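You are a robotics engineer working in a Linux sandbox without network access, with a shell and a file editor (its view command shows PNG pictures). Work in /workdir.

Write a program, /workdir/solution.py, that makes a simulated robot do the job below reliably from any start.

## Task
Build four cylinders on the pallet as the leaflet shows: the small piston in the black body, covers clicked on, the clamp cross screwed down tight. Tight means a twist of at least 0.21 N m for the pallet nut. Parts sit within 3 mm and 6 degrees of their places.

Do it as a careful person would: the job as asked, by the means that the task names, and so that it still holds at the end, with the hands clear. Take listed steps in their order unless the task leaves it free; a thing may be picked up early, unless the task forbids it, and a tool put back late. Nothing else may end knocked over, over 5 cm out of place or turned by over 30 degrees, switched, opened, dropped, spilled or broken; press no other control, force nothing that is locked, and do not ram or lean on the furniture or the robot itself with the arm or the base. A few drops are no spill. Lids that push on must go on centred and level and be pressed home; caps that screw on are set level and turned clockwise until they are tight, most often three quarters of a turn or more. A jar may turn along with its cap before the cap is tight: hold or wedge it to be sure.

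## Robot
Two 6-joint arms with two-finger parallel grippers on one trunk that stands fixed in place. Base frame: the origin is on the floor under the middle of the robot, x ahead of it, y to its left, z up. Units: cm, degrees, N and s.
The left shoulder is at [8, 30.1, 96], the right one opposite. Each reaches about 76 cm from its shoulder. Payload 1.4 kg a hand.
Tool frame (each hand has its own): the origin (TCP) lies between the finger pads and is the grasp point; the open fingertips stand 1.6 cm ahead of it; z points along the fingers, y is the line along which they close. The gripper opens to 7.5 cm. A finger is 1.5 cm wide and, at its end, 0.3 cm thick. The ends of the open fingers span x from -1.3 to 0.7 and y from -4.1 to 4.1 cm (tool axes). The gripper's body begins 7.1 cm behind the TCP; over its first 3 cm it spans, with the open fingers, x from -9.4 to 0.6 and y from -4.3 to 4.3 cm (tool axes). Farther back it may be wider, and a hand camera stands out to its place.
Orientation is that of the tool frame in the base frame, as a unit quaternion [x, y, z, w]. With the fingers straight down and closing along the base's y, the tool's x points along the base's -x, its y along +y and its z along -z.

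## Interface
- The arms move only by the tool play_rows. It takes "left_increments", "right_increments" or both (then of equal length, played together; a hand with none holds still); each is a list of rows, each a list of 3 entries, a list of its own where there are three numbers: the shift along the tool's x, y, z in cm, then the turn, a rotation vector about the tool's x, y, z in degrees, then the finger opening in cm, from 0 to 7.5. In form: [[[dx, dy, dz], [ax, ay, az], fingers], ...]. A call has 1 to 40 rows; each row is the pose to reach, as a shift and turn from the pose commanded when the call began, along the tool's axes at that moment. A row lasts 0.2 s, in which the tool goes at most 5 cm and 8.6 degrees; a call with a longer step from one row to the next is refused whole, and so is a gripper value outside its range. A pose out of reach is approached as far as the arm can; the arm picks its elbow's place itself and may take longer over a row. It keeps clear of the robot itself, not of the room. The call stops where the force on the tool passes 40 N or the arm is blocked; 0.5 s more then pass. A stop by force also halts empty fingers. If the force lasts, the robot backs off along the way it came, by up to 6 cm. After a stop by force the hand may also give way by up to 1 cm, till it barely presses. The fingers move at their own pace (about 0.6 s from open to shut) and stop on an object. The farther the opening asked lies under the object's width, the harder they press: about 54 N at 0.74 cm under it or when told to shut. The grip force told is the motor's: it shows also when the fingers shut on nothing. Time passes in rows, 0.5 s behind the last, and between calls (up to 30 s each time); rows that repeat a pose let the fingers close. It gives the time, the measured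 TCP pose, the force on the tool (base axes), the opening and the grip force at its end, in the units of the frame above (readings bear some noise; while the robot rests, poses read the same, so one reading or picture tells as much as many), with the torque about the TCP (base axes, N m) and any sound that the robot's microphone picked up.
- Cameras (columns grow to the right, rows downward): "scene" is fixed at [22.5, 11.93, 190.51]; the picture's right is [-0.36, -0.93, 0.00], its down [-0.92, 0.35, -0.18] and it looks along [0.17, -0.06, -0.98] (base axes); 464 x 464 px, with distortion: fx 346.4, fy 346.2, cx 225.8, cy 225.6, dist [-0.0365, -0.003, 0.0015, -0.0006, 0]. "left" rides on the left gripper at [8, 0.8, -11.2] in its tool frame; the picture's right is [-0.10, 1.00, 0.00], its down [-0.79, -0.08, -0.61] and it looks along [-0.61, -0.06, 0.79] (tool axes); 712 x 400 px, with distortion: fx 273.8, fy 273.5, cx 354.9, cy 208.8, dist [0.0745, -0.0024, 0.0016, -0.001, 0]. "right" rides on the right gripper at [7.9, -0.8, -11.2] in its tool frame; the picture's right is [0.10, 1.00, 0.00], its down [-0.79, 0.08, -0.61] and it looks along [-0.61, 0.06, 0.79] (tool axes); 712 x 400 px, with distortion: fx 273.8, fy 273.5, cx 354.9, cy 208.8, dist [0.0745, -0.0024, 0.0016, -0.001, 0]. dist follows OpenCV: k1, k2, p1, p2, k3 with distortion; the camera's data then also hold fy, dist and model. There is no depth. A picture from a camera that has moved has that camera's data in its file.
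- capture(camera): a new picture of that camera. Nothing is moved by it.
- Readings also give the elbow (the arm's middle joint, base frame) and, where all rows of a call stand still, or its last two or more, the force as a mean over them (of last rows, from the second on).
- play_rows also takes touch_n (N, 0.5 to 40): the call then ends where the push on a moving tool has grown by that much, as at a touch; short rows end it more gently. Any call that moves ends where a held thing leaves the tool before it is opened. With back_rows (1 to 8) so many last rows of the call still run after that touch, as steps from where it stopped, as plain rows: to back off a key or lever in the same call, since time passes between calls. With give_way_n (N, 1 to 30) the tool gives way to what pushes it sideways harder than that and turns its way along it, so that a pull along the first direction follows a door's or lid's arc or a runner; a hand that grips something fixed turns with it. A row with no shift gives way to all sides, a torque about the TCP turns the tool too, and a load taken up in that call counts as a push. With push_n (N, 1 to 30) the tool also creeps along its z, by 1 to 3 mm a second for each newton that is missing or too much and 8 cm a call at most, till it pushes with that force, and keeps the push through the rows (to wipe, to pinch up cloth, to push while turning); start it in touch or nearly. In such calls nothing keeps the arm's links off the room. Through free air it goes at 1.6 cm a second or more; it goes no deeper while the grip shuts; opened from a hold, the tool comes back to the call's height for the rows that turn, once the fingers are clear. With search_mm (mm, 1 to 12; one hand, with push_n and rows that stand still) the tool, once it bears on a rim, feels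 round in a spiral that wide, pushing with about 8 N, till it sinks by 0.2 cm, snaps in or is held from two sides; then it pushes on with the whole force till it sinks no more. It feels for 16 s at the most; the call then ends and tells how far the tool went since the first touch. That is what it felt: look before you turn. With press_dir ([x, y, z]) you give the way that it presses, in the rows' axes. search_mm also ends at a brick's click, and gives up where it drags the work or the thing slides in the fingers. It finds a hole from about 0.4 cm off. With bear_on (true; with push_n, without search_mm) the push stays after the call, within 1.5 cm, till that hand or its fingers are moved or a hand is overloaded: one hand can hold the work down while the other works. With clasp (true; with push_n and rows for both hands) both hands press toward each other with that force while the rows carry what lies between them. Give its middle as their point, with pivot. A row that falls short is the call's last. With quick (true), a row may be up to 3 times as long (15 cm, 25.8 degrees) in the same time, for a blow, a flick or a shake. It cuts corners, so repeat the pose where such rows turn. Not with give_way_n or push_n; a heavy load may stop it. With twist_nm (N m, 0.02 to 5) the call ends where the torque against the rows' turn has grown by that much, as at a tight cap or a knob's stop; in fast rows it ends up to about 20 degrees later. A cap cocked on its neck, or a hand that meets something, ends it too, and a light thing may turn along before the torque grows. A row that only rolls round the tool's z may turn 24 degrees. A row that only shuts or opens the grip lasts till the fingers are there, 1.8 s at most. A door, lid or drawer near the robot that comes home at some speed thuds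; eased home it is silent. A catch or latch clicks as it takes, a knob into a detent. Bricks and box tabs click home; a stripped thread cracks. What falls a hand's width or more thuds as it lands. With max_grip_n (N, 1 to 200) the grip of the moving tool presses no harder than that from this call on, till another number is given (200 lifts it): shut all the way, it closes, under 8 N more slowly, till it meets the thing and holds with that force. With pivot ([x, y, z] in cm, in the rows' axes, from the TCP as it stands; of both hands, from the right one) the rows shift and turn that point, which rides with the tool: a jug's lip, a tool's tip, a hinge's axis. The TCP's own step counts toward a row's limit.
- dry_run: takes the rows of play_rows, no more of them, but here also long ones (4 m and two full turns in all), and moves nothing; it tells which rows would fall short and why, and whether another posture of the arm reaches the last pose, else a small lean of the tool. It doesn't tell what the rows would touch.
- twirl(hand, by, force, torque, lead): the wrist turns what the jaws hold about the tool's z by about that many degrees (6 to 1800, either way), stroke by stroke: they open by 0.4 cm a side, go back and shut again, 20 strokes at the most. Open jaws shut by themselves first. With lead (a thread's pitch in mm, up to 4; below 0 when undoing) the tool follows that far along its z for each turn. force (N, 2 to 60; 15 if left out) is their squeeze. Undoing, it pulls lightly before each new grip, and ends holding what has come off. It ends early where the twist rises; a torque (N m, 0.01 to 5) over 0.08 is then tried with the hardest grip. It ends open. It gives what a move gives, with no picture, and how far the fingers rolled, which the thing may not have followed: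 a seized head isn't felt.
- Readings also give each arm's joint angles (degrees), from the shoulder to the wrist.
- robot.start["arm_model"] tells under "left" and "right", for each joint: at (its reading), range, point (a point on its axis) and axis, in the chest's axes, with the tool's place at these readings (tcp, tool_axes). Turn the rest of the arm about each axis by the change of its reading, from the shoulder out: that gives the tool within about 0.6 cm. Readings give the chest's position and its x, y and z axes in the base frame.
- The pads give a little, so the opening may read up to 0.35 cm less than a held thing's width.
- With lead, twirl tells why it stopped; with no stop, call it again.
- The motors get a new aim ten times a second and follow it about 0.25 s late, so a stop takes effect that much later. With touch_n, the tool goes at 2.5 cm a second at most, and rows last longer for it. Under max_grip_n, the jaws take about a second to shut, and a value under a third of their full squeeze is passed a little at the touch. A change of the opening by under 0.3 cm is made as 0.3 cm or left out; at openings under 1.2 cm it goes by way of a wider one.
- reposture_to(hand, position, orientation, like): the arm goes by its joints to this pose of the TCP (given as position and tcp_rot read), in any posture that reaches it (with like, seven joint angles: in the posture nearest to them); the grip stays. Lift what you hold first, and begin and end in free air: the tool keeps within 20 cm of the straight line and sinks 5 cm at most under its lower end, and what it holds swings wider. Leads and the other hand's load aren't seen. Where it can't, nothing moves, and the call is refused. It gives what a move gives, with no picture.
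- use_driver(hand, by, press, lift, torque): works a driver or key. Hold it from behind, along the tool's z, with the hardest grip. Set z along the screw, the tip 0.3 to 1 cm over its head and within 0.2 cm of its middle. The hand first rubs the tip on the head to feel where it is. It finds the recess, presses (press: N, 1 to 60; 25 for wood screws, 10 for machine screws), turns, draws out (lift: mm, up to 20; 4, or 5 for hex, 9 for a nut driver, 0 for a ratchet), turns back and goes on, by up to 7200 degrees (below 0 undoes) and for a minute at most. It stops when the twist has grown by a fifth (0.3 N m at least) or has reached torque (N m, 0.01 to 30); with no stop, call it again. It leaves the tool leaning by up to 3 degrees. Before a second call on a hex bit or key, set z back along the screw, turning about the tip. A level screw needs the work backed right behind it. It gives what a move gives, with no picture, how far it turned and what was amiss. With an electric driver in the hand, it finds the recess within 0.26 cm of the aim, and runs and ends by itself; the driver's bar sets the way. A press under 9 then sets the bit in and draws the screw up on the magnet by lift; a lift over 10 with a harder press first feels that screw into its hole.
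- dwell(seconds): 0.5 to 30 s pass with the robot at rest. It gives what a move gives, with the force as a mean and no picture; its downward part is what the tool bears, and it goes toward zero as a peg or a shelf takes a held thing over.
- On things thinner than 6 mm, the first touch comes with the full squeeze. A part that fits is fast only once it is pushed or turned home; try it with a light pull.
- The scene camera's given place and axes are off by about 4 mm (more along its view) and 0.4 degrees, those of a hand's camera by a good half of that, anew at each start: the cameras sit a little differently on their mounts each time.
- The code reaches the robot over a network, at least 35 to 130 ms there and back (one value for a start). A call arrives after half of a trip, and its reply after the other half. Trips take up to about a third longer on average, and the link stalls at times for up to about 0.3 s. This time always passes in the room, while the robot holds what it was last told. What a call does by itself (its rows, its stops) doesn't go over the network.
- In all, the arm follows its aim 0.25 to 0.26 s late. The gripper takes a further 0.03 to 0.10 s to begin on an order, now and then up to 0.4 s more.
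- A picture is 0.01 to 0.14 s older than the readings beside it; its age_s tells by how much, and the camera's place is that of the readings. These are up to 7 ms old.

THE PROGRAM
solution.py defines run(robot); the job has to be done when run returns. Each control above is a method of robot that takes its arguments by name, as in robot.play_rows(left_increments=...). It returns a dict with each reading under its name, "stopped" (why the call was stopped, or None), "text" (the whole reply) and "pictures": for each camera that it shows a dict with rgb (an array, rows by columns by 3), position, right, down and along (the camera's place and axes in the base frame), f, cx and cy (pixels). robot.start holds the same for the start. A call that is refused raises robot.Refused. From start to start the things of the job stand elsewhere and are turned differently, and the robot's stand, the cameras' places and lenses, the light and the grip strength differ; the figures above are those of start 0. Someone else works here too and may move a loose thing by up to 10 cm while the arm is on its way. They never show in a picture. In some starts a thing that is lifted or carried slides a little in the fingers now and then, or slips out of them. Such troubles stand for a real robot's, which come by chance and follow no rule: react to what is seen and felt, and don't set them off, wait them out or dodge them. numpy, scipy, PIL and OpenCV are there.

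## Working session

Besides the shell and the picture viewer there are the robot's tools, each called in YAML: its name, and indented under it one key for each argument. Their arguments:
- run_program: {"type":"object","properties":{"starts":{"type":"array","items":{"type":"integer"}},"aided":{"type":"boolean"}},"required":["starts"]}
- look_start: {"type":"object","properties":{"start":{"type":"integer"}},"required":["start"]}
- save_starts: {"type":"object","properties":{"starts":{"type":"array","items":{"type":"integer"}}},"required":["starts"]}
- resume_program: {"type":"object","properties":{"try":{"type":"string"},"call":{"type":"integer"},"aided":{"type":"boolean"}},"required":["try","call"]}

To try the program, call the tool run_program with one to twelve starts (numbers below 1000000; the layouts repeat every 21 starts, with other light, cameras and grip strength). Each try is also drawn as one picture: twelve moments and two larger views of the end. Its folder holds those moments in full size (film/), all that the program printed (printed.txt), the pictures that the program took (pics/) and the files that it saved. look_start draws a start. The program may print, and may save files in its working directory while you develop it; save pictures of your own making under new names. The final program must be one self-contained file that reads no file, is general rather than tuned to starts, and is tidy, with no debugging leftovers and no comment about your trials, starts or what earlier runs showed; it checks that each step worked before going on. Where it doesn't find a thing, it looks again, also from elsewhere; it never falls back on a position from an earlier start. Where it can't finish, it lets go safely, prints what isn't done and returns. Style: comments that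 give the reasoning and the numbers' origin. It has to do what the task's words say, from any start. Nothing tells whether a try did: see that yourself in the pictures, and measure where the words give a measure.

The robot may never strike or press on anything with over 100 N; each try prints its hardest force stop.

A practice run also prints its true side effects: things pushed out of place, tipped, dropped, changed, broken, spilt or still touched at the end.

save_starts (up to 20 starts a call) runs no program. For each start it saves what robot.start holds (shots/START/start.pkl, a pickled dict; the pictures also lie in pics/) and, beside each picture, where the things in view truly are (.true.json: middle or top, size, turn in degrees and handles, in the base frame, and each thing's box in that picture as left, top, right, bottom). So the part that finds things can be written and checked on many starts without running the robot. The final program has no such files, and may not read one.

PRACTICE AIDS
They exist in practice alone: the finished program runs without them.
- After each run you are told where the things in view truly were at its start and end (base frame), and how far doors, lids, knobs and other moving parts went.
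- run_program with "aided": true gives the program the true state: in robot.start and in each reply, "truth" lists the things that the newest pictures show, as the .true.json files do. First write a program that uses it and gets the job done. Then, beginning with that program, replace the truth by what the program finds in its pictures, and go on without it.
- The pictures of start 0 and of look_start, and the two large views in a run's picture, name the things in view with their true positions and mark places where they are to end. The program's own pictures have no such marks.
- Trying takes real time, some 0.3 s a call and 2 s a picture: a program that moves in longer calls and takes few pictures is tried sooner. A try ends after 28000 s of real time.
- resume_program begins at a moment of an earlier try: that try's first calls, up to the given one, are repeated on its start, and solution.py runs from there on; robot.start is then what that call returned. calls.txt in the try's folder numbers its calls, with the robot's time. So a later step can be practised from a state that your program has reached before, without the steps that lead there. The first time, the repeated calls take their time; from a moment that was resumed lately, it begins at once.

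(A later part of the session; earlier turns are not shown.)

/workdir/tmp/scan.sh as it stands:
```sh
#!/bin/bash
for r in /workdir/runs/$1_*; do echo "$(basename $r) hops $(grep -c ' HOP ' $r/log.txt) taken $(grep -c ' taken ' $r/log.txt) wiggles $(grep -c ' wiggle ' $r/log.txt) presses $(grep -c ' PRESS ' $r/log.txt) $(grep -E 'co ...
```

run_program:
  starts: [2157,2158,2159,2160,2161,2162,2163,2164,2165,2166,2167,2168]

```text
start 2157: the program ran to its end; ended at 952 s after 698 calls; force stops 0; side effects: none; picture: runs/036_start2157/film.png
truly, at the start (base frame, cm): cylinder pallet middle [54.1, 40.7, 78.0], turned -2.0 degrees; cylinder body middle [54.0, 25.5, 75.6], turned 136.0 degrees; large piston middle [65.6, 4.5, 76.3], turned 27.0 degrees; return spring middle [48.7, -35.7, 74.8], turned 11.0 degrees; cylinder body middle [33.6, 14.5, 75.6], turned 177.0 degrees; small piston middle [37.3, -7.8, 76.3], turned -154.0 degrees; return spring middle [32.6, -10.2, 74.8], turned 62.0 degrees; cylinder body middle [38.2, 33.2, 75.6], turned -121.0 degrees; large piston middle [55.3, -31.6, 76.3], turned -94.0 degrees; return spring middle [29.7, -41.4, 74.8], turned 141.0 degrees; cylinder body middle [37.7, 8.0, 75.6], turned -32.0 degrees; large piston middle [41.0, -15.6, 76.3], turned 57.0 degrees; return spring middle [50.5, -22.6, 74.8], turned -139.0 degrees; clamp cross middle [75.5, -25.6, 75.1], turned -52.0 degrees; cylinder cover middle [30.8, -22.0, 74.7], turned -105.0 degrees; cylinder cover middle [38.0, -2.3, 74.7], turned -69.0 degrees
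truly, at the end (base frame, cm): cylinder pallet middle [51.5, 2.0, 79.0], turned -90.0 degrees; cylinder body middle [54.9, 5.4, 77.4], turned 56.0 degrees; large piston middle [48.2, 5.5, 78.5], turned 21.0 degrees; cylinder body middle [54.9, -1.4, 77.4], turned -164.0 degrees; cylinder body middle [48.2, 5.4, 77.4], turned -156.0 degrees; large piston middle [48.1, -1.3, 78.5], turned -59.0 degrees; cylinder body middle [48.1, -1.3, 77.4], turned -50.0 degrees; large piston middle [55.0, 5.4, 78.5], turned 81.0 degrees; clamp cross middle [51.5, 2.0, 81.1], turned -1.0 degrees; cylinder cover middle [48.1, -1.3, 79.2], turned -106.0 degrees; cylinder cover middle [54.9, -1.4, 79.2], turned -54.0 degrees; cylinder cover middle [54.9, 5.4, 79.2], turned -63.0 degrees; cylinder cover middle [48.2, 5.4, 79.2], turned -98.0 degrees; pallet nut middle [51.5, 2.0, 83.5], turned -52.0 degrees; yellow patch lead middle [34.0, 63.0, 74.3]; green patch lead middle [42.2, 63.0, 74.3]
The four cylinders are built: 4 clicks were heard, and the nut took 0.39 N m.
real 1304 cpu 101

start 2158: the program ran to its end; ended at 962 s after 750 calls; force stops 0; side effects: none; picture: runs/036_start2158/film.png
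truly, at the start (base frame, cm): cylinder pallet middle [51.7, 25.1, 78.0], turned -99.0 degrees; cylinder body middle [39.3, 20.8, 75.6], turned -152.0 degrees; large piston middle [51.1, -17.9, 76.3], turned 37.0 degrees; return spring middle [32.8, -10.0, 74.8], turned -23.0 degrees; cylinder body middle [64.3, -3.6, 75.6], turned -168.0 degrees; small piston middle [63.6, -16.0, 76.3], turned 96.0 degrees; return spring middle [53.3, -29.3, 74.8], turned 74.0 degrees; cylinder body middle [32.3, 34.6, 75.6], turned 11.0 degrees; large piston middle [37.0, -39.6, 76.3], turned 112.0 degrees; return spring middle [64.1, -9.4, 74.8], turned -170.0 degrees; cylinder body middle [40.4, 10.9, 75.6], turned -37.0 degrees; large piston middle [70.1, -29.7, 76.3], turned -141.0 degrees; return spring middle [29.5, -26.2, 74.8], turned 111.0 degrees; clamp cross middle [59.5, -39.7, 75.1], turned 148.0 degrees; cylinder cover middle [60.3, 9.9, 74.7], turned -55.0 degrees; cylinder cover middle [37.8, 2.6, 74.7], turned 100.0 degrees
truly, at the end (base frame, cm): cylinder pallet middle [51.5, -3.0, 79.0], turned -90.0 degrees; cylinder body middle [54.9, 0.4, 77.4], turned 137.0 degrees; large piston middle [55.0, 0.4, 78.5], turned 52.0 degrees; cylinder body middle [54.9, -6.5, 77.4], turned -113.0 degrees; small piston middle [54.9, -6.5, 78.5], turned 101.0 degrees; cylinder body middle [48.2, 0.4, 77.4], turned -38.0 degrees; large piston middle [48.2, 0.4, 78.5], turned 166.0 degrees; cylinder body middle [48.1, -6.4, 77.4], turned -58.0 degrees; large piston middle [48.2, -6.4, 78.5], turned -111.0 degrees; clamp cross middle [51.5, -3.0, 81.1], turned 179.0 degrees; cylinder cover middle [48.1, -6.4, 79.2], turned -106.0 degrees; cylinder cover middle [54.9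, -6.5, 79.2], turned 49.0 degrees; cylinder cover middle [54.9, 0.4, 79.2], turned 68.0 degrees; cylinder cover middle [48.2, 0.4, 79.2], turned 60.0 degrees; pallet nut middle [51.5, -3.0, 83.5], turned -150.0 degrees; yellow patch lead middle [34.0, 58.0, 74.3]
The four cylinders are built: 4 clicks were heard, and the nut took 0.42 N m.
real 1366 cpu 96

start 2159: the program ran to its end; ended at 954 s after 739 calls; force stops 0; side effects: none; picture: runs/036_start2159/film.png
truly, at the start (base frame, cm): cylinder pallet middle [50.0, 37.1, 78.0], turned 118.0 degrees; cylinder body middle [35.0, 28.9, 75.6], turned -136.0 degrees; large piston middle [58.8, 13.6, 76.3], turned 51.0 degrees; return spring middle [25.9, -15.4, 74.8], turned 29.0 degrees; cylinder body middle [42.6, 22.8, 75.6], turned 174.0 degrees; small piston middle [32.4, -9.7, 76.3], turned -5.0 degrees; return spring middle [31.9, 6.0, 74.8], turned 67.0 degrees; cylinder body middle [23.6, 28.1, 75.6], turned 166.0 degrees; large piston middle [27.0, -9.5, 76.3], turned 68.0 degrees; return spring middle [43.6, -8.9, 74.8], turned 90.0 degrees; cylinder body middle [56.8, 20.9, 75.6], turned 48.0 degrees; large piston middle [36.0, -14.5, 76.3], turned -57.0 degrees; return spring middle [49.3, -8.4, 74.8], turned -151.0 degrees; clamp cross middle [42.6, -27.6, 75.1], turned 94.0 degrees; cylinder cover middle [32.1, 18.7, 74.7], turned 114.0 degrees; cylinder cover middle [28.0, 41.8, 74.7], turned -160.0 degrees
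truly, at the end (base frame, cm): cylinder pallet middle [46.5, 7.0, 79.0], turned -90.0 degrees; cylinder body middle [43.1, 3.6, 77.4], turned -124.0 degrees; large piston middle [43.1, 3.5, 78.5], turned 37.0 degrees; cylinder body middle [49.9, 3.6, 77.4], turned 154.0 degrees; small piston middle [49.9, 3.5, 78.5], turned 19.0 degrees; cylinder body middle [43.2, 10.4, 77.4], turned 106.0 degrees; large piston middle [50.0, 10.3, 78.5], turned 102.0 degrees; cylinder body middle [49.9, 10.4, 77.4], turned 77.0 degrees; large piston middle [43.2, 10.4, 78.5], turned -28.0 degrees; clamp cross middle [46.5, 7.0, 81.1], turned 89.0 degrees; cylinder cover middle [49.9, 10.4, 79.2], turned 134.0 degrees; cylinder cover middle [49.9, 3.6, 79.2], turned 124.0 degrees; cylinder cover middle [43.2, 10.4, 79.2], turned -5.0 degrees; cylinder cover middle [43.1, 3.6, 79.2], turned 83.0 degrees; pallet nut middle [46.5, 7.0, 83.5], turned 52.0 degrees; yellow patch lead middle [29.0, 68.0, 74.3]
The four cylinders are built: 4 clicks were heard, and the nut took 0.41 N m.
real 1307 cpu 114

start 2160: the program ran to its end; ended at 959 s after 762 calls; force stops 0; side effects: none; picture: runs/036_start2160/film.png
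truly, at the start (base frame, cm): cylinder pallet middle [53.3, 28.3, 78.0], turned 91.0 degrees; cylinder body middle [40.1, 22.7, 75.6], turned 18.0 degrees; large piston middle [36.9, -10.5, 76.3], turned -7.0 degrees; return spring middle [35.5, 15.3, 74.8], turned 138.0 degrees; cylinder body middle [62.0, 12.6, 75.6], turned 41.0 degrees; small piston middle [38.6, 8.4, 76.3], turned -74.0 degrees; return spring middle [48.6, -10.3, 74.8], turned -3.0 degrees; cylinder body middle [61.1, 44.9, 75.6], turned -112.0 degrees; large piston middle [48.6, -6.2, 76.3], turned 21.0 degrees; return spring middle [33.9, -4.7, 74.8], turned -106.0 degrees; cylinder body middle [34.8, 39.5, 75.6], turned -164.0 degrees; large piston middle [56.7, -9.8, 76.3], turned -116.0 degrees; return spring middle [39.5, -27.2, 74.8], turned -111.0 degrees; clamp cross middle [57.8, -25.1, 75.1], turned -19.0 degrees; cylinder cover middle [33.0, -17.0, 74.7], turned 165.0 degrees; cylinder cover middle [46.1, -23.6, 74.7], turned -38.0 degrees
truly, at the end (base frame, cm): cylinder pallet middle [51.5, 7.0, 79.0], turned -90.0 degrees; cylinder body middle [48.1, 3.6, 77.4], turned 28.0 degrees; large piston middle [54.9, 10.4, 78.5], turned 28.0 degrees; cylinder body middle [54.8, 3.6, 77.4], turned 75.0 degrees; small piston middle [54.8, 3.7, 78.5], turned -71.0 degrees; cylinder body middle [48.1, 10.4, 77.4], turned -153.0 degrees; large piston middle [48.2, 10.4, 78.5], turned 36.0 degrees; cylinder body middle [54.9, 10.4, 77.4], turned -170.0 degrees; large piston middle [48.0, 3.6, 78.5], turned -97.0 degrees; clamp cross middle [51.5, 7.0, 81.1], turned 0.0 degrees; cylinder cover middle [54.9, 10.4, 79.2], turned -131.0 degrees; cylinder cover middle [48.1, 10.4, 79.2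], turned -8.0 degrees; cylinder cover middle [54.8, 3.6, 79.2], turned -8.0 degrees; cylinder cover middle [48.1, 3.6, 79.2], turned -23.0 degrees; pallet nut middle [51.5, 7.0, 83.5], turned 104.0 degrees; yellow patch lead middle [34.0, 68.0, 74.3]
The four cylinders are built: 4 clicks were heard, and the nut took 0.38 N m.
real 1352 cpu 101

start 2161: the program ran to its end; ended at 904 s after 711 calls; force stops 0; side effects: none; picture: runs/036_start2161/film.png
truly, at the start (base frame, cm): cylinder pallet middle [54.7, 48.5, 78.0], turned -55.0 degrees; cylinder body middle [56.0, 28.8, 75.6], turned 4.0 degrees; large piston middle [45.7, -15.8, 76.3], turned -25.0 degrees; return spring middle [54.7, -5.3, 74.8], turned -167.0 degrees; cylinder body middle [39.9, 26.6, 75.6], turned -72.0 degrees; small piston middle [45.2, -30.1, 76.3], turned 174.0 degrees; return spring middle [39.3, 12.1, 74.8], turned 178.0 degrees; cylinder body middle [30.9, 43.1, 75.6], turned 134.0 degrees; large piston middle [65.1, -20.8, 76.3], turned 160.0 degrees; return spring middle [65.0, -16.6, 74.8], turned 71.0 degrees; cylinder body middle [32.3, 9.0, 75.6], turned -174.0 degrees; large piston middle [39.8, -15.7, 76.3], turned -142.0 degrees; return spring middle [38.6, -29.7, 74.8], turned 108.0 degrees; clamp cross middle [54.1, -13.8, 75.1], turned 92.0 degrees; cylinder cover middle [35.1, 0.7, 74.7], turned 81.0 degrees; cylinder cover middle [33.0, -8.2, 74.7], turned 46.0 degrees
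truly, at the end (base frame, cm): cylinder pallet middle [51.5, 12.0, 79.0], turned -90.0 degrees; cylinder body middle [54.9, 15.4, 77.4], turned 24.0 degrees; large piston middle [48.2, 15.4, 78.5], turned 0.0 degrees; cylinder body middle [54.9, 8.6, 77.4], turned -92.0 degrees; small piston middle [54.9, 8.6, 78.5], turned -146.0 degrees; cylinder body middle [48.2, 15.4, 77.4], turned 84.0 degrees; large piston middle [48.2, 8.6, 78.5], turned -172.0 degrees; cylinder body middle [48.1, 8.6, 77.4], turned 168.0 degrees; clamp cross middle [51.5, 12.0, 81.1], turned 90.0 degrees; cylinder cover middle [54.9, 15.4, 79.2], turned 126.0 degrees; cylinder cover middle [54.9, 8.6, 79.2], turned 77.0 degrees; cylinder cover middle [48.1, 8.6, 79.2], turned -130.0 degrees; cylinder cover middle [48.2, 15.4, 79.2], turned -102.0 degrees; pallet nut middle [51.5, 12.0, 83.5], turned 34.0 degrees; yellow patch lead middle [34.0, 73.0, 74.3]; green patch lead middle [42.2, 73.0, 74.3]
The four cylinders are built: 4 clicks were heard, and the nut took 0.39 N m.
real 1292 cpu 97

start 2162: the program ran to its end; ended at 922 s after 697 calls; force stops 0; side effects: none; picture: runs/036_start2162/film.png
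truly, at the start (base frame, cm): cylinder pallet middle [60.3, 42.5, 78.0], turned 80.0 degrees; cylinder body middle [34.5, 45.0, 75.6], turned 141.0 degrees; large piston middle [42.3, -20.6, 76.3], turned -133.0 degrees; return spring middle [57.5, -27.2, 74.8], turned 127.0 degrees; cylinder body middle [58.8, 25.9, 75.6], turned -147.0 degrees; small piston middle [42.6, -25.5, 76.3], turned -134.0 degrees; return spring middle [30.4, -9.7, 74.8], turned 178.0 degrees; cylinder body middle [47.4, 31.1, 75.6], turned -134.0 degrees; large piston middle [57.7, -9.5, 76.3], turned -163.0 degrees; return spring middle [54.5, -17.0, 74.8], turned -158.0 degrees; cylinder body middle [30.5, 10.7, 75.6], turned 70.0 degrees; large piston middle [41.0, 7.8, 76.3], turned -81.0 degrees; return spring middle [56.1, -20.7, 74.8], turned -112.0 degrees; clamp cross middle [39.4, -10.6, 75.1], turned 115.0 degrees; cylinder cover middle [33.8, 0.7, 74.7], turned -77.0 degrees; cylinder cover middle [60.7, 18.6, 74.7], turned -152.0 degrees
truly, at the end (base frame, cm): cylinder pallet middle [51.5, 7.0, 79.0], turned -90.0 degrees; cylinder body middle [55.0, 10.3, 77.4], turned 129.0 degrees; large piston middle [55.0, 10.3, 78.5], turned -99.0 degrees; cylinder body middle [54.9, 3.5, 77.4], turned -173.0 degrees; small piston middle [54.9, 3.5, 78.5], turned -105.0 degrees; cylinder body middle [48.2, 10.4, 77.4], turned -163.0 degrees; large piston middle [48.1, 3.6, 78.5], turned -146.0 degrees; cylinder body middle [48.1, 3.6, 77.4], turned 49.0 degrees; large piston middle [48.2, 10.4, 78.5], turned -65.0 degrees; clamp cross middle [51.6, 7.0, 81.1], turned 179.0 degrees; cylinder cover middle [55.0, 10.3, 79.2], turned -28.0 degrees; cylinder cover middle [48.1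, 3.6, 79.2], turned -159.0 degrees; cylinder cover middle [54.9, 3.5, 79.2], turned 151.0 degrees; cylinder cover middle [48.2, 10.4, 79.2], turned -92.0 degrees; pallet nut middle [51.5, 7.0, 83.5], turned -174.0 degrees; yellow patch lead middle [34.0, 68.0, 74.3]
The four cylinders are built: 4 clicks were heard, and the nut took 0.39 N m.
real 1255 cpu 101

start 2163: the program ran to its end; ended at 945 s after 664 calls; force stops 0; side effects: none; picture: runs/036_start2163/film.png
truly, at the start (base frame, cm): cylinder pallet middle [58.7, 44.2, 78.0], turned 17.0 degrees; cylinder body middle [35.8, 37.7, 75.6], turned -153.0 degrees; large piston middle [51.9, -32.7, 76.3], turned -146.0 degrees; return spring middle [36.0, -24.6, 74.8], turned -107.0 degrees; cylinder body middle [61.1, 28.0, 75.6], turned -14.0 degrees; small piston middle [44.5, -23.7, 76.3], turned 100.0 degrees; return spring middle [64.9, -19.4, 74.8], turned -88.0 degrees; cylinder body middle [29.3, 57.8, 75.6], turned -97.0 degrees; large piston middle [46.4, -9.7, 76.3], turned -125.0 degrees; return spring middle [40.2, -27.4, 74.8], turned 115.0 degrees; cylinder body middle [44.1, 53.0, 75.6], turned -168.0 degrees; large piston middle [39.6, -18.5, 76.3], turned 65.0 degrees; return spring middle [29.2, -23.9, 74.8], turned 2.0 degrees; clamp cross middle [54.8, -15.8, 75.1], turned -177.0 degrees; cylinder cover middle [44.1, 28.6, 74.7], turned 111.0 degrees; cylinder cover middle [55.9, -0.4, 74.7], turned 9.0 degrees
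truly, at the end (base frame, cm): cylinder pallet middle [51.5, 12.0, 79.0], turned -90.0 degrees; cylinder body middle [48.1, 8.6, 77.4], turned -169.0 degrees; large piston middle [48.1, 8.6, 78.5], turned -101.0 degrees; cylinder body middle [54.9, 8.5, 77.4], turned -34.0 degrees; cylinder body middle [48.2, 15.3, 77.4], turned -167.0 degrees; large piston middle [54.9, 15.3, 78.5], turned -95.0 degrees; cylinder body middle [54.9, 15.3, 77.4], turned 179.0 degrees; large piston middle [48.2, 15.3, 78.5], turned 100.0 degrees; clamp cross middle [51.5, 11.9, 81.1], turned 180.0 degrees; cylinder cover middle [48.2, 15.3, 79.2], turned 91.0 degrees; cylinder cover middle [48.1, 8.6, 79.2], turned -31.0 degrees; cylinder cover middle [54.9, 8.5, 79.2], turned -59.0 degrees; cylinder cover middle [54.9, 15.3, 79.2], turned 20.0 degrees; pallet nut middle [51.5, 12.0, 83.5], turned 88.0 degrees; yellow patch lead middle [34.0, 73.0, 74.3]
The four cylinders are built: 4 clicks were heard, and the nut took 0.38 N m.
real 1324 cpu 91

start 2164: the program ran to its end; ended at 1068 s after 776 calls; force stops 0; side effects: none; picture: runs/036_start2164/film.png
truly, at the start (base frame, cm): cylinder pallet middle [56.9, 26.0, 78.0], turned 94.0 degrees; cylinder body middle [44.6, 35.3, 75.6], turned 94.0 degrees; large piston middle [42.3, -32.3, 76.3], turned -118.0 degrees; return spring middle [33.7, -32.3, 74.8], turned 137.0 degrees; cylinder body middle [43.4, 22.6, 75.6], turned 54.0 degrees; small piston middle [41.3, 14.1, 76.3], turned 121.0 degrees; return spring middle [46.9, -0.9, 74.8], turned 4.0 degrees; cylinder body middle [62.5, 38.6, 75.6], turned 81.0 degrees; large piston middle [52.2, -42.8, 76.3], turned -156.0 degrees; return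 spring middle [39.6, -27.8, 74.8], turned 13.0 degrees; cylinder body middle [68.3, 4.4, 75.6], turned -68.0 degrees; large piston middle [44.3, -41.1, 76.3], turned -149.0 degrees; return spring middle [38.2, -35.4, 74.8], turned -87.0 degrees; clamp cross middle [62.0, -24.1, 75.1], turned -141.0 degrees; cylinder cover middle [49.8, 41.8, 74.7], turned 107.0 degrees; cylinder cover middle [43.0, -7.4, 74.7], turned -166.0 degrees
truly, at the end (base frame, cm): cylinder pallet middle [56.5, 2.0, 79.0], turned -90.0 degrees; cylinder body middle [53.1, -1.5, 77.4], turned 84.0 degrees; large piston middle [53.2, 5.4, 78.5], turned -78.0 degrees; cylinder body middle [59.9, -1.5, 77.4], turned 72.0 degrees; small piston middle [59.9, -1.5, 78.5], turned 98.0 degrees; cylinder body middle [53.2, 5.4, 77.4], turned 41.0 degrees; large piston middle [59.9, 5.3, 78.5], turned -101.0 degrees; cylinder body middle [59.9, 5.3, 77.4], turned -112.0 degrees; large piston middle [53.1, -1.5, 78.5], turned -104.0 degrees; clamp cross middle [56.5, 2.0, 81.1], turned -91.0 degrees; cylinder cover middle [53.2, 5.4, 79.2], turned 62.0 degrees; cylinder cover middle [59.9, 5.3, 79.2], turned -163.0 degrees; cylinder cover middle [53.1, -1.5, 79.2], turned 17.0 degrees; cylinder cover middle [59.9, -1.5, 79.2], turned 115.0 degrees; pallet nut middle [56.5, 2.0, 83.5], turned 130.0 degrees; green patch lead middle [47.2, 63.0, 74.3]
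The four cylinders are built: 4 clicks were heard, and the nut took 0.43 N m.
real 1442 cpu 113

start 2165: the program ran to its end; ended at 551 s after 416 calls; force stops 0; side effects: none; picture: runs/036_start2165/film.png
truly, at the start (base frame, cm): cylinder pallet middle [69.1, 33.3, 78.0], turned -127.0 degrees; cylinder body middle [43.2, 20.2, 75.6], turned -144.0 degrees; large piston middle [57.0, 10.3, 76.3], turned 115.0 degrees; return spring middle [37.9, -35.3, 74.8], turned 71.0 degrees; cylinder body middle [50.1, 15.5, 75.6], turned 178.0 degrees; small piston middle [52.0, -41.9, 76.3], turned 39.0 degrees; return spring middle [44.4, -39.7, 74.8], turned 51.0 degrees; cylinder body middle [41.0, 29.8, 75.6], turned -64.0 degrees; large piston middle [40.2, -28.3, 76.3], turned -42.0 degrees; return spring middle [60.7, -37.6, 74.8], turned 150.0 degrees; cylinder body middle [36.2, 38.0, 75.6], turned -64.0 degrees; large piston middle [36.3, -43.2, 76.3], turned -120.0 degrees; return spring middle [72.9, -35.6, 74.8], turned 137.0 degrees; clamp cross middle [59.3, -23.6, 75.1], turned 100.0 degrees; cylinder cover middle [42.0, -6.1, 74.7], turned 91.0 degrees; cylinder cover middle [63.8, 18.7, 74.7], turned -95.0 degrees
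truly, at the end (base frame, cm): cylinder pallet middle [56.5, -3.1, 79.0], turned -90.0 degrees; cylinder body middle [59.9, 0.3, 77.4], turned 165.0 degrees; large piston middle [33.2, -33.0, 76.7], turned 76.0 degrees; return spring middle [59.9, 0.3, 77.7], turned 110.0 degrees; cylinder body middle [59.8, -6.4, 77.4], turned -149.0 degrees; small piston middle [59.8, -6.4, 78.5], turned 79.0 degrees; return spring middle [59.8, -6.4, 77.7], turned 92.0 degrees; cylinder body middle [33.2, -33.0, 75.6], turned -167.0 degrees; large piston middle [53.2, -6.5, 78.5], turned -22.0 degrees; return spring middle [33.2, -32.9, 75.9], turned -179.0 degrees; cylinder body middle [53.1, -6.5, 77.4], turned -89.0 degrees; large piston middle [60.0, 0.3, 78.5], turned -65.0 degrees; return spring middle [53.4, 0.5, 76.6], turned 178.0 degrees; clamp cross middle [59.3, -23.6, 75.1], turned 100.0 degrees; cylinder cover middle [42.0, -6.1, 74.7], turned 91.0 degrees; cylinder cover middle [63.8, 18.7, 74.7], turned -95.0 degrees
Stopped, since no spring is within reach.  Not done: the springs, the covers clicked on, the clamp cross, the nut screwed tight.
real 803 cpu 128

start 2166: the program ran to its end; ended at 972 s after 745 calls; force stops 0; side effects: none; picture: runs/036_start2166/film.png
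truly, at the start (base frame, cm): cylinder pallet middle [49.6, 34.1, 78.0], turned -9.0 degrees; cylinder body middle [60.1, 12.2, 75.6], turned -116.0 degrees; large piston middle [47.1, -28.7, 76.3], turned 154.0 degrees; return spring middle [61.0, 0.8, 74.8], turned -91.0 degrees; cylinder body middle [29.0, -12.3, 75.6], turned -146.0 degrees; small piston middle [30.1, -1.4, 76.3], turned 165.0 degrees; return spring middle [41.4, -28.2, 74.8], turned -150.0 degrees; cylinder body middle [32.6, 15.9, 75.6], turned 112.0 degrees; large piston middle [32.6, -20.7, 76.3], turned 96.0 degrees; return spring middle [37.4, 1.8, 74.8], turned 152.0 degrees; cylinder body middle [31.2, 8.2, 75.6], turned 74.0 degrees; large piston middle [37.5, 7.3, 76.3], turned -46.0 degrees; return spring middle [24.8, -18.7, 74.8], turned 63.0 degrees; clamp cross middle [44.5, -17.7, 75.1], turned -113.0 degrees; cylinder cover middle [22.9, 1.0, 74.7], turned 106.0 degrees; cylinder cover middle [33.7, 34.1, 74.7], turned -118.0 degrees
truly, at the end (base frame, cm): cylinder pallet middle [46.5, 2.0, 79.0], turned -90.0 degrees; cylinder body middle [43.1, -1.4, 77.4], turned -96.0 degrees; large piston middle [43.1, 5.4, 78.5], turned -162.0 degrees; cylinder body middle [49.9, -1.5, 77.4], turned -121.0 degrees; small piston middle [49.9, -1.6, 78.5], turned 149.0 degrees; cylinder body middle [43.1, 5.4, 77.4], turned 106.0 degrees; large piston middle [43.1, -1.4, 78.5], turned 111.0 degrees; cylinder body middle [49.9, 5.3, 77.4], turned 124.0 degrees; large piston middle [49.9, 5.3, 78.5], turned -42.0 degrees; clamp cross middle [46.5, 2.0, 81.1], turned -91.0 degrees; cylinder cover middle [43.1, 5.4, 79.2], turned 121.0 degrees; cylinder cover middle [49.9, -1.5,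 79.2], turned -163.0 degrees; cylinder cover middle [43.1, -1.4, 79.2], turned 31.0 degrees; cylinder cover middle [49.9, 5.3, 79.2], turned 117.0 degrees; pallet nut middle [46.5, 2.0, 83.5], turned -92.0 degrees; green patch lead middle [53.6, 63.0, 74.3]
The four cylinders are built: 4 clicks were heard, and the nut took 0.44 N m.
real 1343 cpu 107

start 2167: the program ran to its end; ended at 947 s after 724 calls; force stops 0; side effects: none; picture: runs/036_start2167/film.png
truly, at the start (base frame, cm): cylinder pallet middle [60.0, 34.8, 78.0], turned 105.0 degrees; cylinder body middle [61.7, 53.5, 75.6], turned 37.0 degrees; large piston middle [71.9, -19.1, 76.3], turned -19.0 degrees; return spring middle [36.9, 23.5, 74.8], turned 81.0 degrees; cylinder body middle [39.5, 44.6, 75.6], turned -10.0 degrees; small piston middle [47.6, -6.1, 76.3], turned 97.0 degrees; return spring middle [39.8, -8.6, 74.8], turned -121.0 degrees; cylinder body middle [46.3, 36.1, 75.6], turned -79.0 degrees; large piston middle [38.7, 5.5, 76.3], turned -28.0 degrees; return spring middle [45.5, -20.3, 74.8], turned -109.0 degrees; cylinder body middle [50.3, 51.4, 75.6], turned 64.0 degrees; large piston middle [34.2, -8.7, 76.3], turned -50.0 degrees; return spring middle [54.7, -29.4, 74.8], turned -83.0 degrees; clamp cross middle [61.6, -6.7, 75.1], turned -115.0 degrees; cylinder cover middle [41.2, 16.5, 74.7], turned -50.0 degrees; cylinder cover middle [35.8, 35.8, 74.7], turned -121.0 degrees
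truly, at the end (base frame, cm): cylinder pallet middle [56.5, 12.0, 79.0], turned -90.0 degrees; cylinder body middle [53.1, 8.6, 77.4], turned 8.0 degrees; large piston middle [53.2, 15.4, 78.5], turned 16.0 degrees; cylinder body middle [59.9, 8.6, 77.4], turned -64.0 degrees; cylinder body middle [53.2, 15.4, 77.4], turned -114.0 degrees; large piston middle [53.1, 8.7, 78.5], turned -17.0 degrees; cylinder body middle [60.0, 15.4, 77.4], turned 52.0 degrees; large piston middle [60.0, 15.4, 78.5], turned -11.0 degrees; clamp cross middle [56.5, 12.1, 81.1], turned -91.0 degrees; cylinder cover middle [60.0, 15.4, 79.2], turned -27.0 degrees; cylinder cover middle [53.1, 8.6, 79.2], turned -136.0 degrees; cylinder cover middle [59.9, 8.6, 79.2], turned 7.0 degrees; cylinder cover middle [53.2, 15.4, 79.2], turned 113.0 degrees; pallet nut middle [56.5, 12.0, 83.5], turned 158.0 degrees; yellow patch lead middle [39.0, 73.0, 74.3]; green patch lead middle [47.2, 73.0, 74.3]
The four cylinders are built: 4 clicks were heard, and the nut took 0.41 N m.
real 1345 cpu 98

start 2168: the program ran to its end; ended at 1007 s after 744 calls; force stops 0; side effects: none; picture: runs/036_start2168/film.png
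truly, at the start (base frame, cm): cylinder pallet middle [62.8, 30.2, 78.0], turned -93.0 degrees; cylinder body middle [43.0, 9.0, 75.6], turned -168.0 degrees; large piston middle [80.3, -23.0, 76.3], turned 167.0 degrees; return spring middle [51.4, -11.7, 74.8], turned 166.0 degrees; cylinder body middle [44.0, 41.7, 75.6], turned 100.0 degrees; small piston middle [41.5, -33.7, 76.3], turned -50.0 degrees; return spring middle [49.6, -38.1, 74.8], turned -84.0 degrees; cylinder body middle [49.0, 31.3, 75.6], turned -161.0 degrees; large piston middle [49.1, -32.0, 76.3], turned -17.0 degrees; return spring middle [37.4, 16.5, 74.8], turned -87.0 degrees; cylinder body middle [42.7, 49.7, 75.6], turned 81.0 degrees; large piston middle [36.8, -19.8, 76.3], turned -5.0 degrees; return spring middle [59.5, -30.0, 74.8], turned 145.0 degrees; clamp cross middle [63.8, -15.3, 75.1], turned 96.0 degrees; cylinder cover middle [43.1, 18.9, 74.7], turned -4.0 degrees; cylinder cover middle [34.8, 21.3, 74.7], turned 10.0 degrees
truly, at the end (base frame, cm): cylinder pallet middle [56.5, 7.0, 79.0], turned -90.0 degrees; cylinder body middle [53.1, 3.7, 77.4], turned -178.0 degrees; large piston middle [53.1, 3.7, 78.5], turned -164.0 degrees; cylinder body middle [59.9, 3.6, 77.4], turned 44.0 degrees; cylinder body middle [53.1, 10.4, 77.4], turned 173.0 degrees; large piston middle [53.1, 10.4, 78.5], turned 22.0 degrees; cylinder body middle [59.9, 10.4, 77.4], turned -22.0 degrees; large piston middle [59.9, 10.4, 78.5], turned 31.0 degrees; clamp cross middle [56.6, 7.0, 81.1], turned 90.0 degrees; cylinder cover middle [53.1, 3.7, 79.2], turned 10.0 degrees; cylinder cover middle [53.1, 10.4, 79.2], turned 5.0 degrees; cylinder cover middle [59.9, 10.4, 79.2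], turned 134.0 degrees; cylinder cover middle [59.9, 3.6, 79.2], turned -39.0 degrees; pallet nut middle [56.5, 7.0, 83.5], turned 110.0 degrees; yellow patch lead middle [39.0, 68.0, 74.3]; green patch lead middle [47.2, 68.0, 74.3]
The four cylinders are built: 4 clicks were heard, and the nut took 0.41 N m.
real 1421 cpu 99
```

```bash
cd /workdir && bash tmp/scan.sh 036; grep -E "HOP|taken|FAIL|DROP|stands|spring |coils|NOT SEEN|FALLEN|down to|wiggle|TROUBLE" runs/036_start2165/log.txt | awk '/HOP spring/{f=1} f' | cut -c1-190
```

```text
036_start2157 hops 19 taken 19 wiggles 4 presses 4 
     [688 940] l 14 rows [51.47 2.2 84.68] lag [0. 0. 0.] F [-0.3 -0.8 0. ] T [ 0.15 0.22 -0.01] w 3.01 {'twist_nm'
036_start2158 hops 20 taken 19 wiggles 2 presses 4 
     [738 949] r 14 rows [50.89 -3.35 84.66] lag [0. 0. 0.] F [-0.3 0.9 0. ] T [ 0.07 0.09 -0.07] w 3.02 {'twist_nm
036_start2159 hops 20 taken 19 wiggles 3 presses 4 
     [123 134] FAILURE the hand met something over the silver body
     [138 159] l 18 rows [43.73 10.8 81.2 ] lag [0. 0. 0.] F [ 0.6 -0.2 -0.5] T [ 0.01 -0.02 -0.01] w 0.0 ['stopped
     [138 159] FAILURE the silver body left the fingers
     [148 177] FALLEN silver body [43.78 10.69 75.81] lean 1
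     [727 941] l 17 rows [47.1 7.35 84.73] lag [0. 0. 0.] F [ 1.7 -1.6 2.1] T [ 0.01 -0.16 -0.09] w 3.02 {'twist_nm
036_start2160 hops 20 taken 19 wiggles 6 presses 4 
     [743 936] l 17 rows [50.97 7.06 84.88] lag [0. 0. 0.] F [ 1.4 -1.3 0.9] T [ 0.1 -0.3 0.01] w 3.03 {'twist_nm':
036_start2161 hops 19 taken 19 wiggles 2 presses 4 
     [692 881] l 16 rows [52.04 11.9 84.6 ] lag [0. 0. 0.] F [ 1.4 -1.4 1.1] T [-0.02 -0.14 -0.08] w 3.08 {'twist_n
036_start2162 hops 20 taken 19 wiggles 2 presses 4 counts [('spring', 5)]
     [687 911] l 16 rows [51.15 7.2 84.53] lag [0. 0. 0.] F [ 0.4 -0.6 2.4] T [ 0.02 -0.1 -0.02] w 3.02 {'twist_nm'
036_start2163 hops 19 taken 19 wiggles 0 presses 4 
     [282 310] STANCE 0.87 72.80 1.56
     [651 930] l 17 rows [51.52 11.85 84.78] lag [0. 0. 0.] F [-0.7 0. 0.4] T [ 0.09 -0.27 0.03] w 3.04 {'twist_nm'
036_start2164 hops 21 taken 21 wiggles 1 presses 4 
     [764 1054] l 11 rows [56.33 1.84 84.37] lag [0. 0. 0.] F [-1.5 2.2 -0.5] T [ 0.1 0.05 -0.13] w 3.06 {'twist_nm
036_start2165 hops 13 taken 13 wiggles 2 presses 0 
     [157 169] l 27 rows [52.26 -6.64 81.26] lag [0. 0. 0.] F [ 0. -0.4 -1. ] T [ 0.01 0.03 -0.05] w 0.0 ['stopped 
     [157 169] FAILURE the red body left the fingers
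     [172 191] FALLEN red body [52.52 -6.64 75.85] lean 1
     [356 410] NOT SEEN spring
     [373 459] FALLEN spring [55.8 -5.27 76.25] lean 90
     [413 538] FALLEN spring [58.13 3.14 75.43] lean 90
     [413 538] FAILURE no spring is within reach
     [413 538] TROUBLE no spring is within reach 
036_start2166 hops 20 taken 19 wiggles 4 presses 4 
     [256 246] STANCE 0.65 82.0 0.63
     [731 957] l 17 rows [46.99 2.29 84.78] lag [0. 0. 0.] F [0.1 0.2 0.4] T [-0.11 -0.2 -0.05] w 3.01 {'twist_nm':
036_start2167 hops 20 taken 20 wiggles 1 presses 4 
     [711 933] l 14 rows [56.22 12.4 84.66] lag [0. 0. 0.] F [-0.2 0.1 -0.8] T [ 0.02 -0.09 -0.02] w 3.07 {'twist_n
036_start2168 hops 20 taken 20 wiggles 1 presses 4 
     [731 993] l 14 rows [55.41 7.46 84.61] lag [0. 0. 0.] F [-0.4 1. -1.7] T [ 0.16 0.14 -0.06] w 3.07 {'twist_nm'
[271 314] HOP spring [ 36.77 -35.22] right cost 0.5 tilt 35 yaw -10 Grip lean 0 to 0 [59.55 -0.02 78.98] True
[279 323] coils 3.3354635
[282 326] taken spring width 1.48 off [0.24 0.02 0.9 ]
[292 337] down to 4.4 [ 0.03  0.03 -0.  ]
[293 338] down to 3.18 [ 0.05 -0.13  0.03]
[296 340] spring 0.90625 6.399999999999999
[296 340] stands spring [0. 0. 0.] lean 0.0
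[296 340] HOP spring [ 43.3  -39.73] right cost 0.2 tilt 30 yaw -15 Grip lean 0 to 0 [59.31 -6.77 78.98] True
[301 348] coils 4.291355
[302 349] taken spring width 1.48 off [ 0.24 -0.02  0.93]
[312 360] down to 4.4 [0.18 0.06 0.27]
[313 361] down to 3.18 [0.19 0.06 0.26]
[316 364] spring 0.7674418604651162 17.200000000000003
[316 364] stands spring [0. 0. 0.] lean 0.0
[316 364] HOP spring [ 59.6  -38.02] right cost 0.0 tilt 25 yaw -10 Grip lean 0 to 0 [52.68  0.13 78.98] True
[321 370] coils 3.6914022
[322 371] taken spring width 1.52 off [ 0.15 -0.08  0.76]
[346 393] down to 4.4 [-0.05 -0.03 -0.03]
[347 394] down to 3.18 [0.05 0.08 0.41]
[347 394] wiggle 0.41081427870634
[349 400] down to 3.18 [-0.15 -0.08 -0.45]
[352 402] spring 0.0 12.599999999999998
[354 406] spring 0.375 8.8
[356 410] spring 0.16901408450704222 10.65
[356 410] NOT SEEN spring
[358 413] FALLEN? spring [50.59  1.04 79.88] lean 92
[367 447] FALLEN? spring [54.09 -3.79 76.58] lean 1
[373 459]     coils 1.154217 1.4699838
[373 459] FALLEN spring [55.8  -5.27 76.25] lean 90
[373 459] HOP spring [ 71.79 -36.21] right cost 1.9 tilt 45 yaw -5 Grip lean 0 to 0 [52.67  0.11 78.98] True
[382 481] coils 2.7560194
[383 482] taken spring width 1.45 off [ 0.31 -0.07  1.02]
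[393 494] down to 4.4 [0.03 0.03 0.04]
[394 496] down to 3.18 [0.14 0.04 0.04]
[397 498] spring 0.30769230769230776 7.799999999999998
[399 501] spring 0.45853658536585357 10.25
[399 501] stands spring [0. 0. 0.] lean 0.0
[401 504] FALLEN? spring [ 48.99 -12.28  73.96] lean 5
[407 519] FALLEN? spring [54.26  3.08 76.61] lean 93
[413 538]     coils 2.7125683 3.5261583
[413 538] FALLEN spring [58.13  3.14 75.43] lean 90
[413 538] FAILURE no spring is within reach
[413 538] TROUBLE no spring is within reach 
```

```bash
cd /workdir && awk -F'[][ ]' '$2>=321 && $2<=357' runs/036_start2165/log.txt | sed -E 's/ +/ /g' | cut -c1-215; ls runs/036_start2165/look | tr '\n' ' ' | tail -c 700
```

```text
[321 370] look shift [-0.01 0.04 0.06] [ 0.02 -0.01 0.01] clampc:0.85/194 spring:0.88/31 spring:0.98/6
[321 370] gap 7.7494583 miss [-0.02 0.1 0.03]
[321 370] coils 3.6914022
[322 371] r 1 rows [ 59.47 -37.89 75.81] lag [-0.13 -0.27 -0.02] F [ 1.3 -0.6 1.1] T [0.03 0.03 0.01] w 1.52 
[322 371] taken spring width 1.52 off [ 0.15 -0.08 0.76]
[323 372] r 2 rows [ 59.07 -37.79 76.07] lag [ 0.32 -0.38 0.81] F [ 1.7 -1.1 -0.9] T [-0.04 -0.02 -0.01] w 1.5 
[324 372] hold share 0.69/14 surprise 0.5 loose [-0.02 -0.03 0.03 -0.14 0.24 0. ] used [-0.01 -0.01 0.01 -0.02 0.03 -0. ]
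[324 372] look shift [-0.02 -0. -0.04] [-0.02 0.02 0.02] *spring:0.69/14 clampc:0.85/193
[325 377] r 21 rows [52.27 0.25 84.46] lag [ 0.23 -0.27 0.04] F [-0.6 -0.7 -0.9] T [ 0.04 -0.01 0.03] w 1.5 
[326 377] hold share 0.75/14 surprise 2.6 loose [ 0. 0.01 0.11 1.19 -2.15 0. ] used [-0.01 -0.01 0.02 0.13 -0.22 0. ]
[326 377] look shift [ 0.01 -0.02 0.02] [-0.01 -0.06 -0.06] *spring:0.75/14 basepl:0.99/119 cover:1.00/26 largep:0.91/20 largep:0.86/37 blackb:0.89/53 pallet:0.91/335 redbod:0.96/35 silver:0.84/45 largep:0.90/20 sma
[327 378] r 2 rows [52.43 0.09 83.94] lag [ 0.27 -0.39 0.03] F [ 3.2 2.8 -0.2] T [-0.03 0.02 0. ] w 1.5 
[328 379] r 1 rows [52.38 -0.08 83.4 ] lag [ 0.36 -0.33 0.13] F [-3.8 -1.6 -0.3] T [-0.03 -0.02 -0.03] w 1.5 
[329 379] hold share 0.82/13 surprise 1.1 loose [-0.01 0.01 0.07 0.76 -1.4 -0.01] used [-0.01 -0. 0.01 0.06 -0.11 -0. ]
[329 379] look shift [-0.01 0.04 0.02] [ 0.03 -0.01 0.04] *spring:0.82/13 basepl:0.99/111 cover:1.00/22 largep:0.93/16 largep:0.84/38 blackb:0.87/55 pallet:0.89/326 redbod:0.95/33 silver:0.88/47 largep:0.68/20 small
[330 380] r 1 rows [52.64 -0. 83.43] lag [ 0.19 -0.34 -0.17] F [-1. -0.3 0.2] T [-0.04 0.02 0. ] w 1.5 
[331 381] r 2 rows [52.58 0.1 82.87] lag [ 0.14 -0.45 -0.16] F [-1.8 -1.5 0.6] T [0.02 0.03 0.01] w 1.5 
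[331 381] m4 [0.11 0.12 0.06]
[332 382] r 3 rows [52.31 -0.15 83.88] lag [ 0.33 -0.29 0.81] F [ 3.5 1.7 -1.1] T [-0.02 0. -0.05] w 1.5 
[333 382] hold share 0.76/14 surprise 0.7 loose [-0.03 -0.03 0.03 -0.75 1.34 -0.01] used [-0. -0.01 0.01 -0.08 0.14 -0. ]
[333 382] look shift [-0. -0.03 -0.09] [-0.04 0.06 0.02] *spring:0.76/14 basepl:0.98/113 cover:1.00/22 largep:0.91/19 largep:0.89/38 blackb:0.82/58 pallet:0.88/335 redbod:0.96/33 silver:0.90/45 largep:0.82/20 smallp
[334 384] r 2 rows [52.51 -0.05 83.62] lag [ 0.15 -0.37 0.2 ] F [1.8 0.8 0.6] T [-0.01 0.05 -0.02] w 1.5 
[335 384] r 1 rows [52.49 -0.02 83.62] lag [ 0.14 -0.37 0.08] F [0.7 0.4 0.6] T [-0.01 0. -0.01] w 1.5 
[336 384] hold share 0.80/14 surprise 0.9 loose [-0.02 -0.03 0.03 -0.87 1.56 -0. ] used [-0. -0.01 0.01 -0.1 0.16 -0. ]
[336 384] look shift [ 0.01 -0.03 0.04] [ 0.01 -0.02 0. ] *spring:0.80/14 basepl:0.99/108 cover:0.84/25 largep:0.88/19 largep:0.89/38 blackb:0.84/56 pallet:0.89/329 redbod:0.94/34 silver:0.90/46 largep:0.95/20 small
[337 386] r 2 rows [52.53 0.04 83.39] lag [ 0.09 -0.43 -0.16] F [0.7 0.1 0.3] T [0. 0.07 0.04] w 1.5 
[338 387] r 2 rows [52.34 -0.12 82.7 ] lag [ 0.24 -0.31 0.04] F [-0.7 -0.5 1.2] T [-0.03 0.01 0.03] w 1.5 
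[338 387] m4 [-0.14 -0.1 -0.12]
[339 388] r 3 rows [52.42 -0.13 84.21] lag [ 0.25 -0.25 0.6 ] F [ 4.8 3. -0.1] T [-0.02 0.04 0.03] w 1.5 
[340 388] hold share 0.89/14 surprise 0.8 loose [-0.02 -0.03 0.03 -0.8 1.42 -0. ] used [-0. -0.01 0.01 -0.1 0.15 -0. ]
[340 388] look shift [ 0. -0.06 -0.06] [ 0.03 0.02 -0.06] *spring:0.89/14 basepl:0.99/117 cover:0.73/26 largep:0.91/20 largep:0.81/37 blackb:0.87/54 pallet:0.91/336 redbod:0.95/33 silver:0.90/44 largep:0.80/20 small
[341 389] r 2 rows [52.47 -0.07 83.81] lag [ 0.2 -0.3 0.14] F [-0.2 -0.6 -0.4] T [0.04 0. 0. ] w 1.5 
[342 390] r 1 rows [52.52 -0.01 83.7 ] lag [ 0.17 -0.31 -0.06] F [-0.7 -0.4 0.8] T [ 0.02 -0.01 0.02] w 1.5 
[343 390] hold share 0.76/13 surprise 0.6 loose [-0.01 0. 0.06 0.46 -0.83 0. ] used [-0.01 -0. 0.01 0.04 -0.06 -0. ]
[343 390] look shift [ 0.05 -0.04 0.05] [ 0.01 -0.02 -0.04] *spring:0.76/13 basepl:0.99/108 cover:0.92/26 largep:0.97/20 largep:0.95/38 blackb:0.86/56 pallet:0.89/334 redbod:0.95/35 silver:0.92/47 largep:0.67/20 sma
[344 391] r 2 rows [52.48 -0.02 82.8 ] lag [ 0.16 -0.32 0.29] F [ 5.3 2.4 -0.3] T [-0.02 0.05 0.03] w 1.5 
[345 392] r 1 rows [52.45 -0.09 82.71] lag [ 0.18 -0.26 0.3 ] F [0.9 0.8 0. ] T [-0.04 0. 0.02] w 1.5 
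[345 392] m4 [-0.02 -0.06 -0.1 ]
[346 393] r 3 rows [52.42 -0.06 81.97] lag [ 0.22 -0.25 0.24] F [1.2 0.8 0. ] T [0.02 0.03 0.03] w 1.5 
[346 393] down to 4.4 [-0.05 -0.03 -0.03]
[347 394] r 4 rows [52.52 0.06 81.19] lag [ 0.13 -0.36 -0.22] F [ 0.2 -0.1 -0.2] T [ 0.01 0.01 -0.01] w 1.5 
[347 394] down to 3.18 [0.05 0.08 0.41]
[347 394] wiggle 0.41081427870634
[348 398] r 16 rows [52.15 -0.24 80.03] lag [-0.43 -0.68 -0.13] F [ 3.4 2. -0.9] T [ 0. -0.01 -0.01] w 1.5 
[349 400] r 5 rows [52.31 -0.1 80.33] lag [ 0.33 -0.21 0.67] F [-1.1 -0.1 -0.3] T [0.01 0.02 0.02] w 1.5 
[349 400] down to 3.18 [-0.15 -0.08 -0.45]
[350 401] r 1 rows [52.31 -0.1 80.34] lag [ 0.33 -0.21 0.66] F [-0.6 0. -0.7] T [-0.02 0.04 0.03] w 2.55 
[351 402] r 4 rows [51.98 -0.23 83.32] lag [ 0.5 -0.16 0.81] F [ 6. 4.2 -1.3] T [0. 0.05 0. ] w 2.55 
[352 402] look shift [ 0.01 -0.01 -0.07] [ 0.04 0.05 -0.01] basepl:0.79/141 cover:1.00/8 largep:0.31/19 largep:0.84/38 blackb:0.90/55 pallet:0.85/356 redbod:0.91/14 silver:0.32/45 largep:0.66/18 smallp:0.86/26 redbo
[352 402] spring 0.0 12.599999999999998
[353 406] r 9 rows [48.52 -6.84 88.62] lag [ 0.31 -0.29 0.4 ] F [ 2.5 1.2 -1.7] T [-0.03 0.03 0.02] w 2.65 
[354 406] look shift [-0.06 -0.03 -0.11] [-0.06 -0.03 0.13] basepl:0.81/157 cover:0.85/61 cover:1.00/11 largep:0.29/12 largep:0.80/25 blackb:0.72/42 pallet:0.73/344 cover:0.98/40 redbod:0.89/20 silver:0.39/18 largep
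[354 406] spring 0.375 8.8
[355 410] r 10 rows [44.36 -0.23 88.4 ] lag [ 0.13 -0.17 0.61] F [ 5.7 4.1 -0.4] T [-0.02 0. 0.02] w 2.65 
[356 410] look shift [-0.2 -0.07 -0.03] [-0.14 0.12 0.08] basepl:0.80/163 cover:0.72/58 cover:0.97/33 largep:0.50/14 largep:0.83/20 clampc:0.98/148 blackb:0.87/13 pallet:0.78/216 redbod:0.93/22 silver:0.21/23 largep
[356 410] spring 0.16901408450704222 10.65
[356 410] NOT SEEN spring
[357 413] r 7 rows [45.54 -4.08 88.51] lag [ 0.23 -0.27 0.51] F [-2.9 -2. -1.3] T [-0.03 -0.02 -0.03] w 2.65 
56.jpg 0163.jpg 0166.jpg 0169.jpg 0172.jpg 0174.jpg 0177.jpg 0181.jpg 0187.jpg 0190.jpg 0194.jpg 0199.jpg 0202.jpg 0209.jpg 0211.jpg 0214.jpg 0217.jpg 0219.jpg 0222.jpg 0229.jpg 0232.jpg 0235.jpg 0238.jpg 0240.jpg 0243.jpg 0250.jpg 0253.jpg 0256.jpg 0259.jpg 0261.jpg 0264.jpg 0271.jpg 0273.jpg 0279.jpg 0284.jpg 0286.jpg 0289.jpg 0296.jpg 0298.jpg 0301.jpg 0304.jpg 0306.jpg 0309.jpg 0316.jpg 0318.jpg 0321.jpg 0324.jpg 0326.jpg 0329.jpg 0333.jpg 0336.jpg 0340.jpg 0343.jpg 0352.jpg 0354.jpg 0356.jpg 0358.jpg 0360.jpg 0362.jpg 0364.jpg 0367.jpg 0369.jpg 0371.jpg 0373.jpg 0376.jpg 0382.jpg 0385.jpg 0387.jpg 0390.jpg 0397.jpg 0399.jpg 0401.jpg 0403.jpg 0405.jpg 0407.jpg 0409.jpg 0411.jpg 0413.jpg 
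```

```bash
cd /workdir && cat tmp/pm.py; python - <<'E'
import cv2,numpy as np,glob
ims=[]
for n in (343,352,354,356,358,362,373,376,387,397,399,401):
    f=glob.glob('runs/036_start2165/pics/%03d_*.png'%n)[0]; im=cv2.imread(f)[::-1,::-1]
    im=(255*(im/255.)**0.75).astype(np.uint8)[0:400,130:590].copy()
    cv2.putText(im,str(n),(5,20),0,0.7,(0,255,255),2); ims.append(im)
cv2.imwrite('tmp/a.png',np.vstack([np.hstack(ims[i:i+4]) for i in (0,4,8)]))
E
```

```text
import sys,glob,cv2
sys.path.insert(0,'/workdir')
import dev
run=sys.argv[1]; cols=int(sys.argv[2]); scale=float(sys.argv[3]); box=[int(x) for x in sys.argv[4].split(',')]
ims=[];lab=[]
for n in sys.argv[5:]:
    f=glob.glob(f'/workdir/runs/{run}/pics/{int(n):03d}_*.png')[0]
    im=cv2.imread(f)[:,:,::-1][::-1,::-1]
    im=(255*(im/255.)**0.75).astype('uint8')
    ims.append(im[box[1]:box[3],box[0]:box[2]]); lab.append(n)
dev.montage(ims,cols,labels=lab,scale=scale,flip=False)Traceback (most recent call last):
  File "<stdin>", line 4, in <module>
IndexError: list index out of range
```

View /workdir/tmp/a.png

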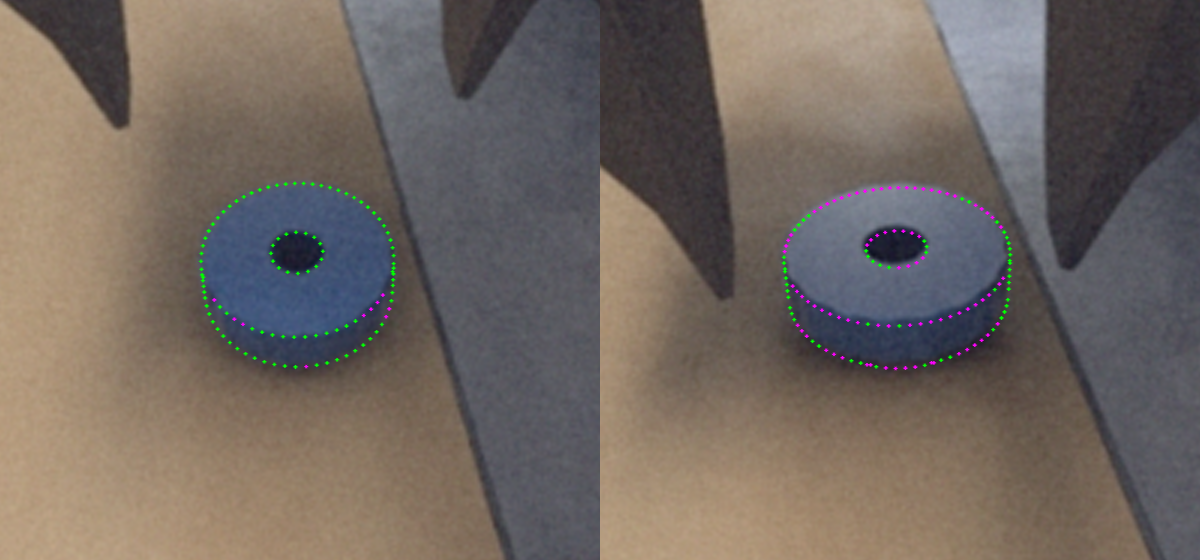

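```bash
cd /workdir && python - <<'E'
import cv2,numpy as np,glob
ims=[]
for n in (343,352,354,356,358,362,373,376,399):
    im=cv2.imread('runs/036_start2165/look/%04d.jpg'%n)
    im=cv2.resize(im[0:800,250:1170],None,fx=.55,fy=.55,interpolation=cv2.INTER_AREA)
    cv2.putText(im,str(n),(5,20),0,0.7,(0,255,255),2); ims.append(im)
cv2.imwrite('tmp/a.png',np.vstack([np.hstack(ims[i:i+3]) for i in (0,3,6)]))
E
```

```text
(no output)
```

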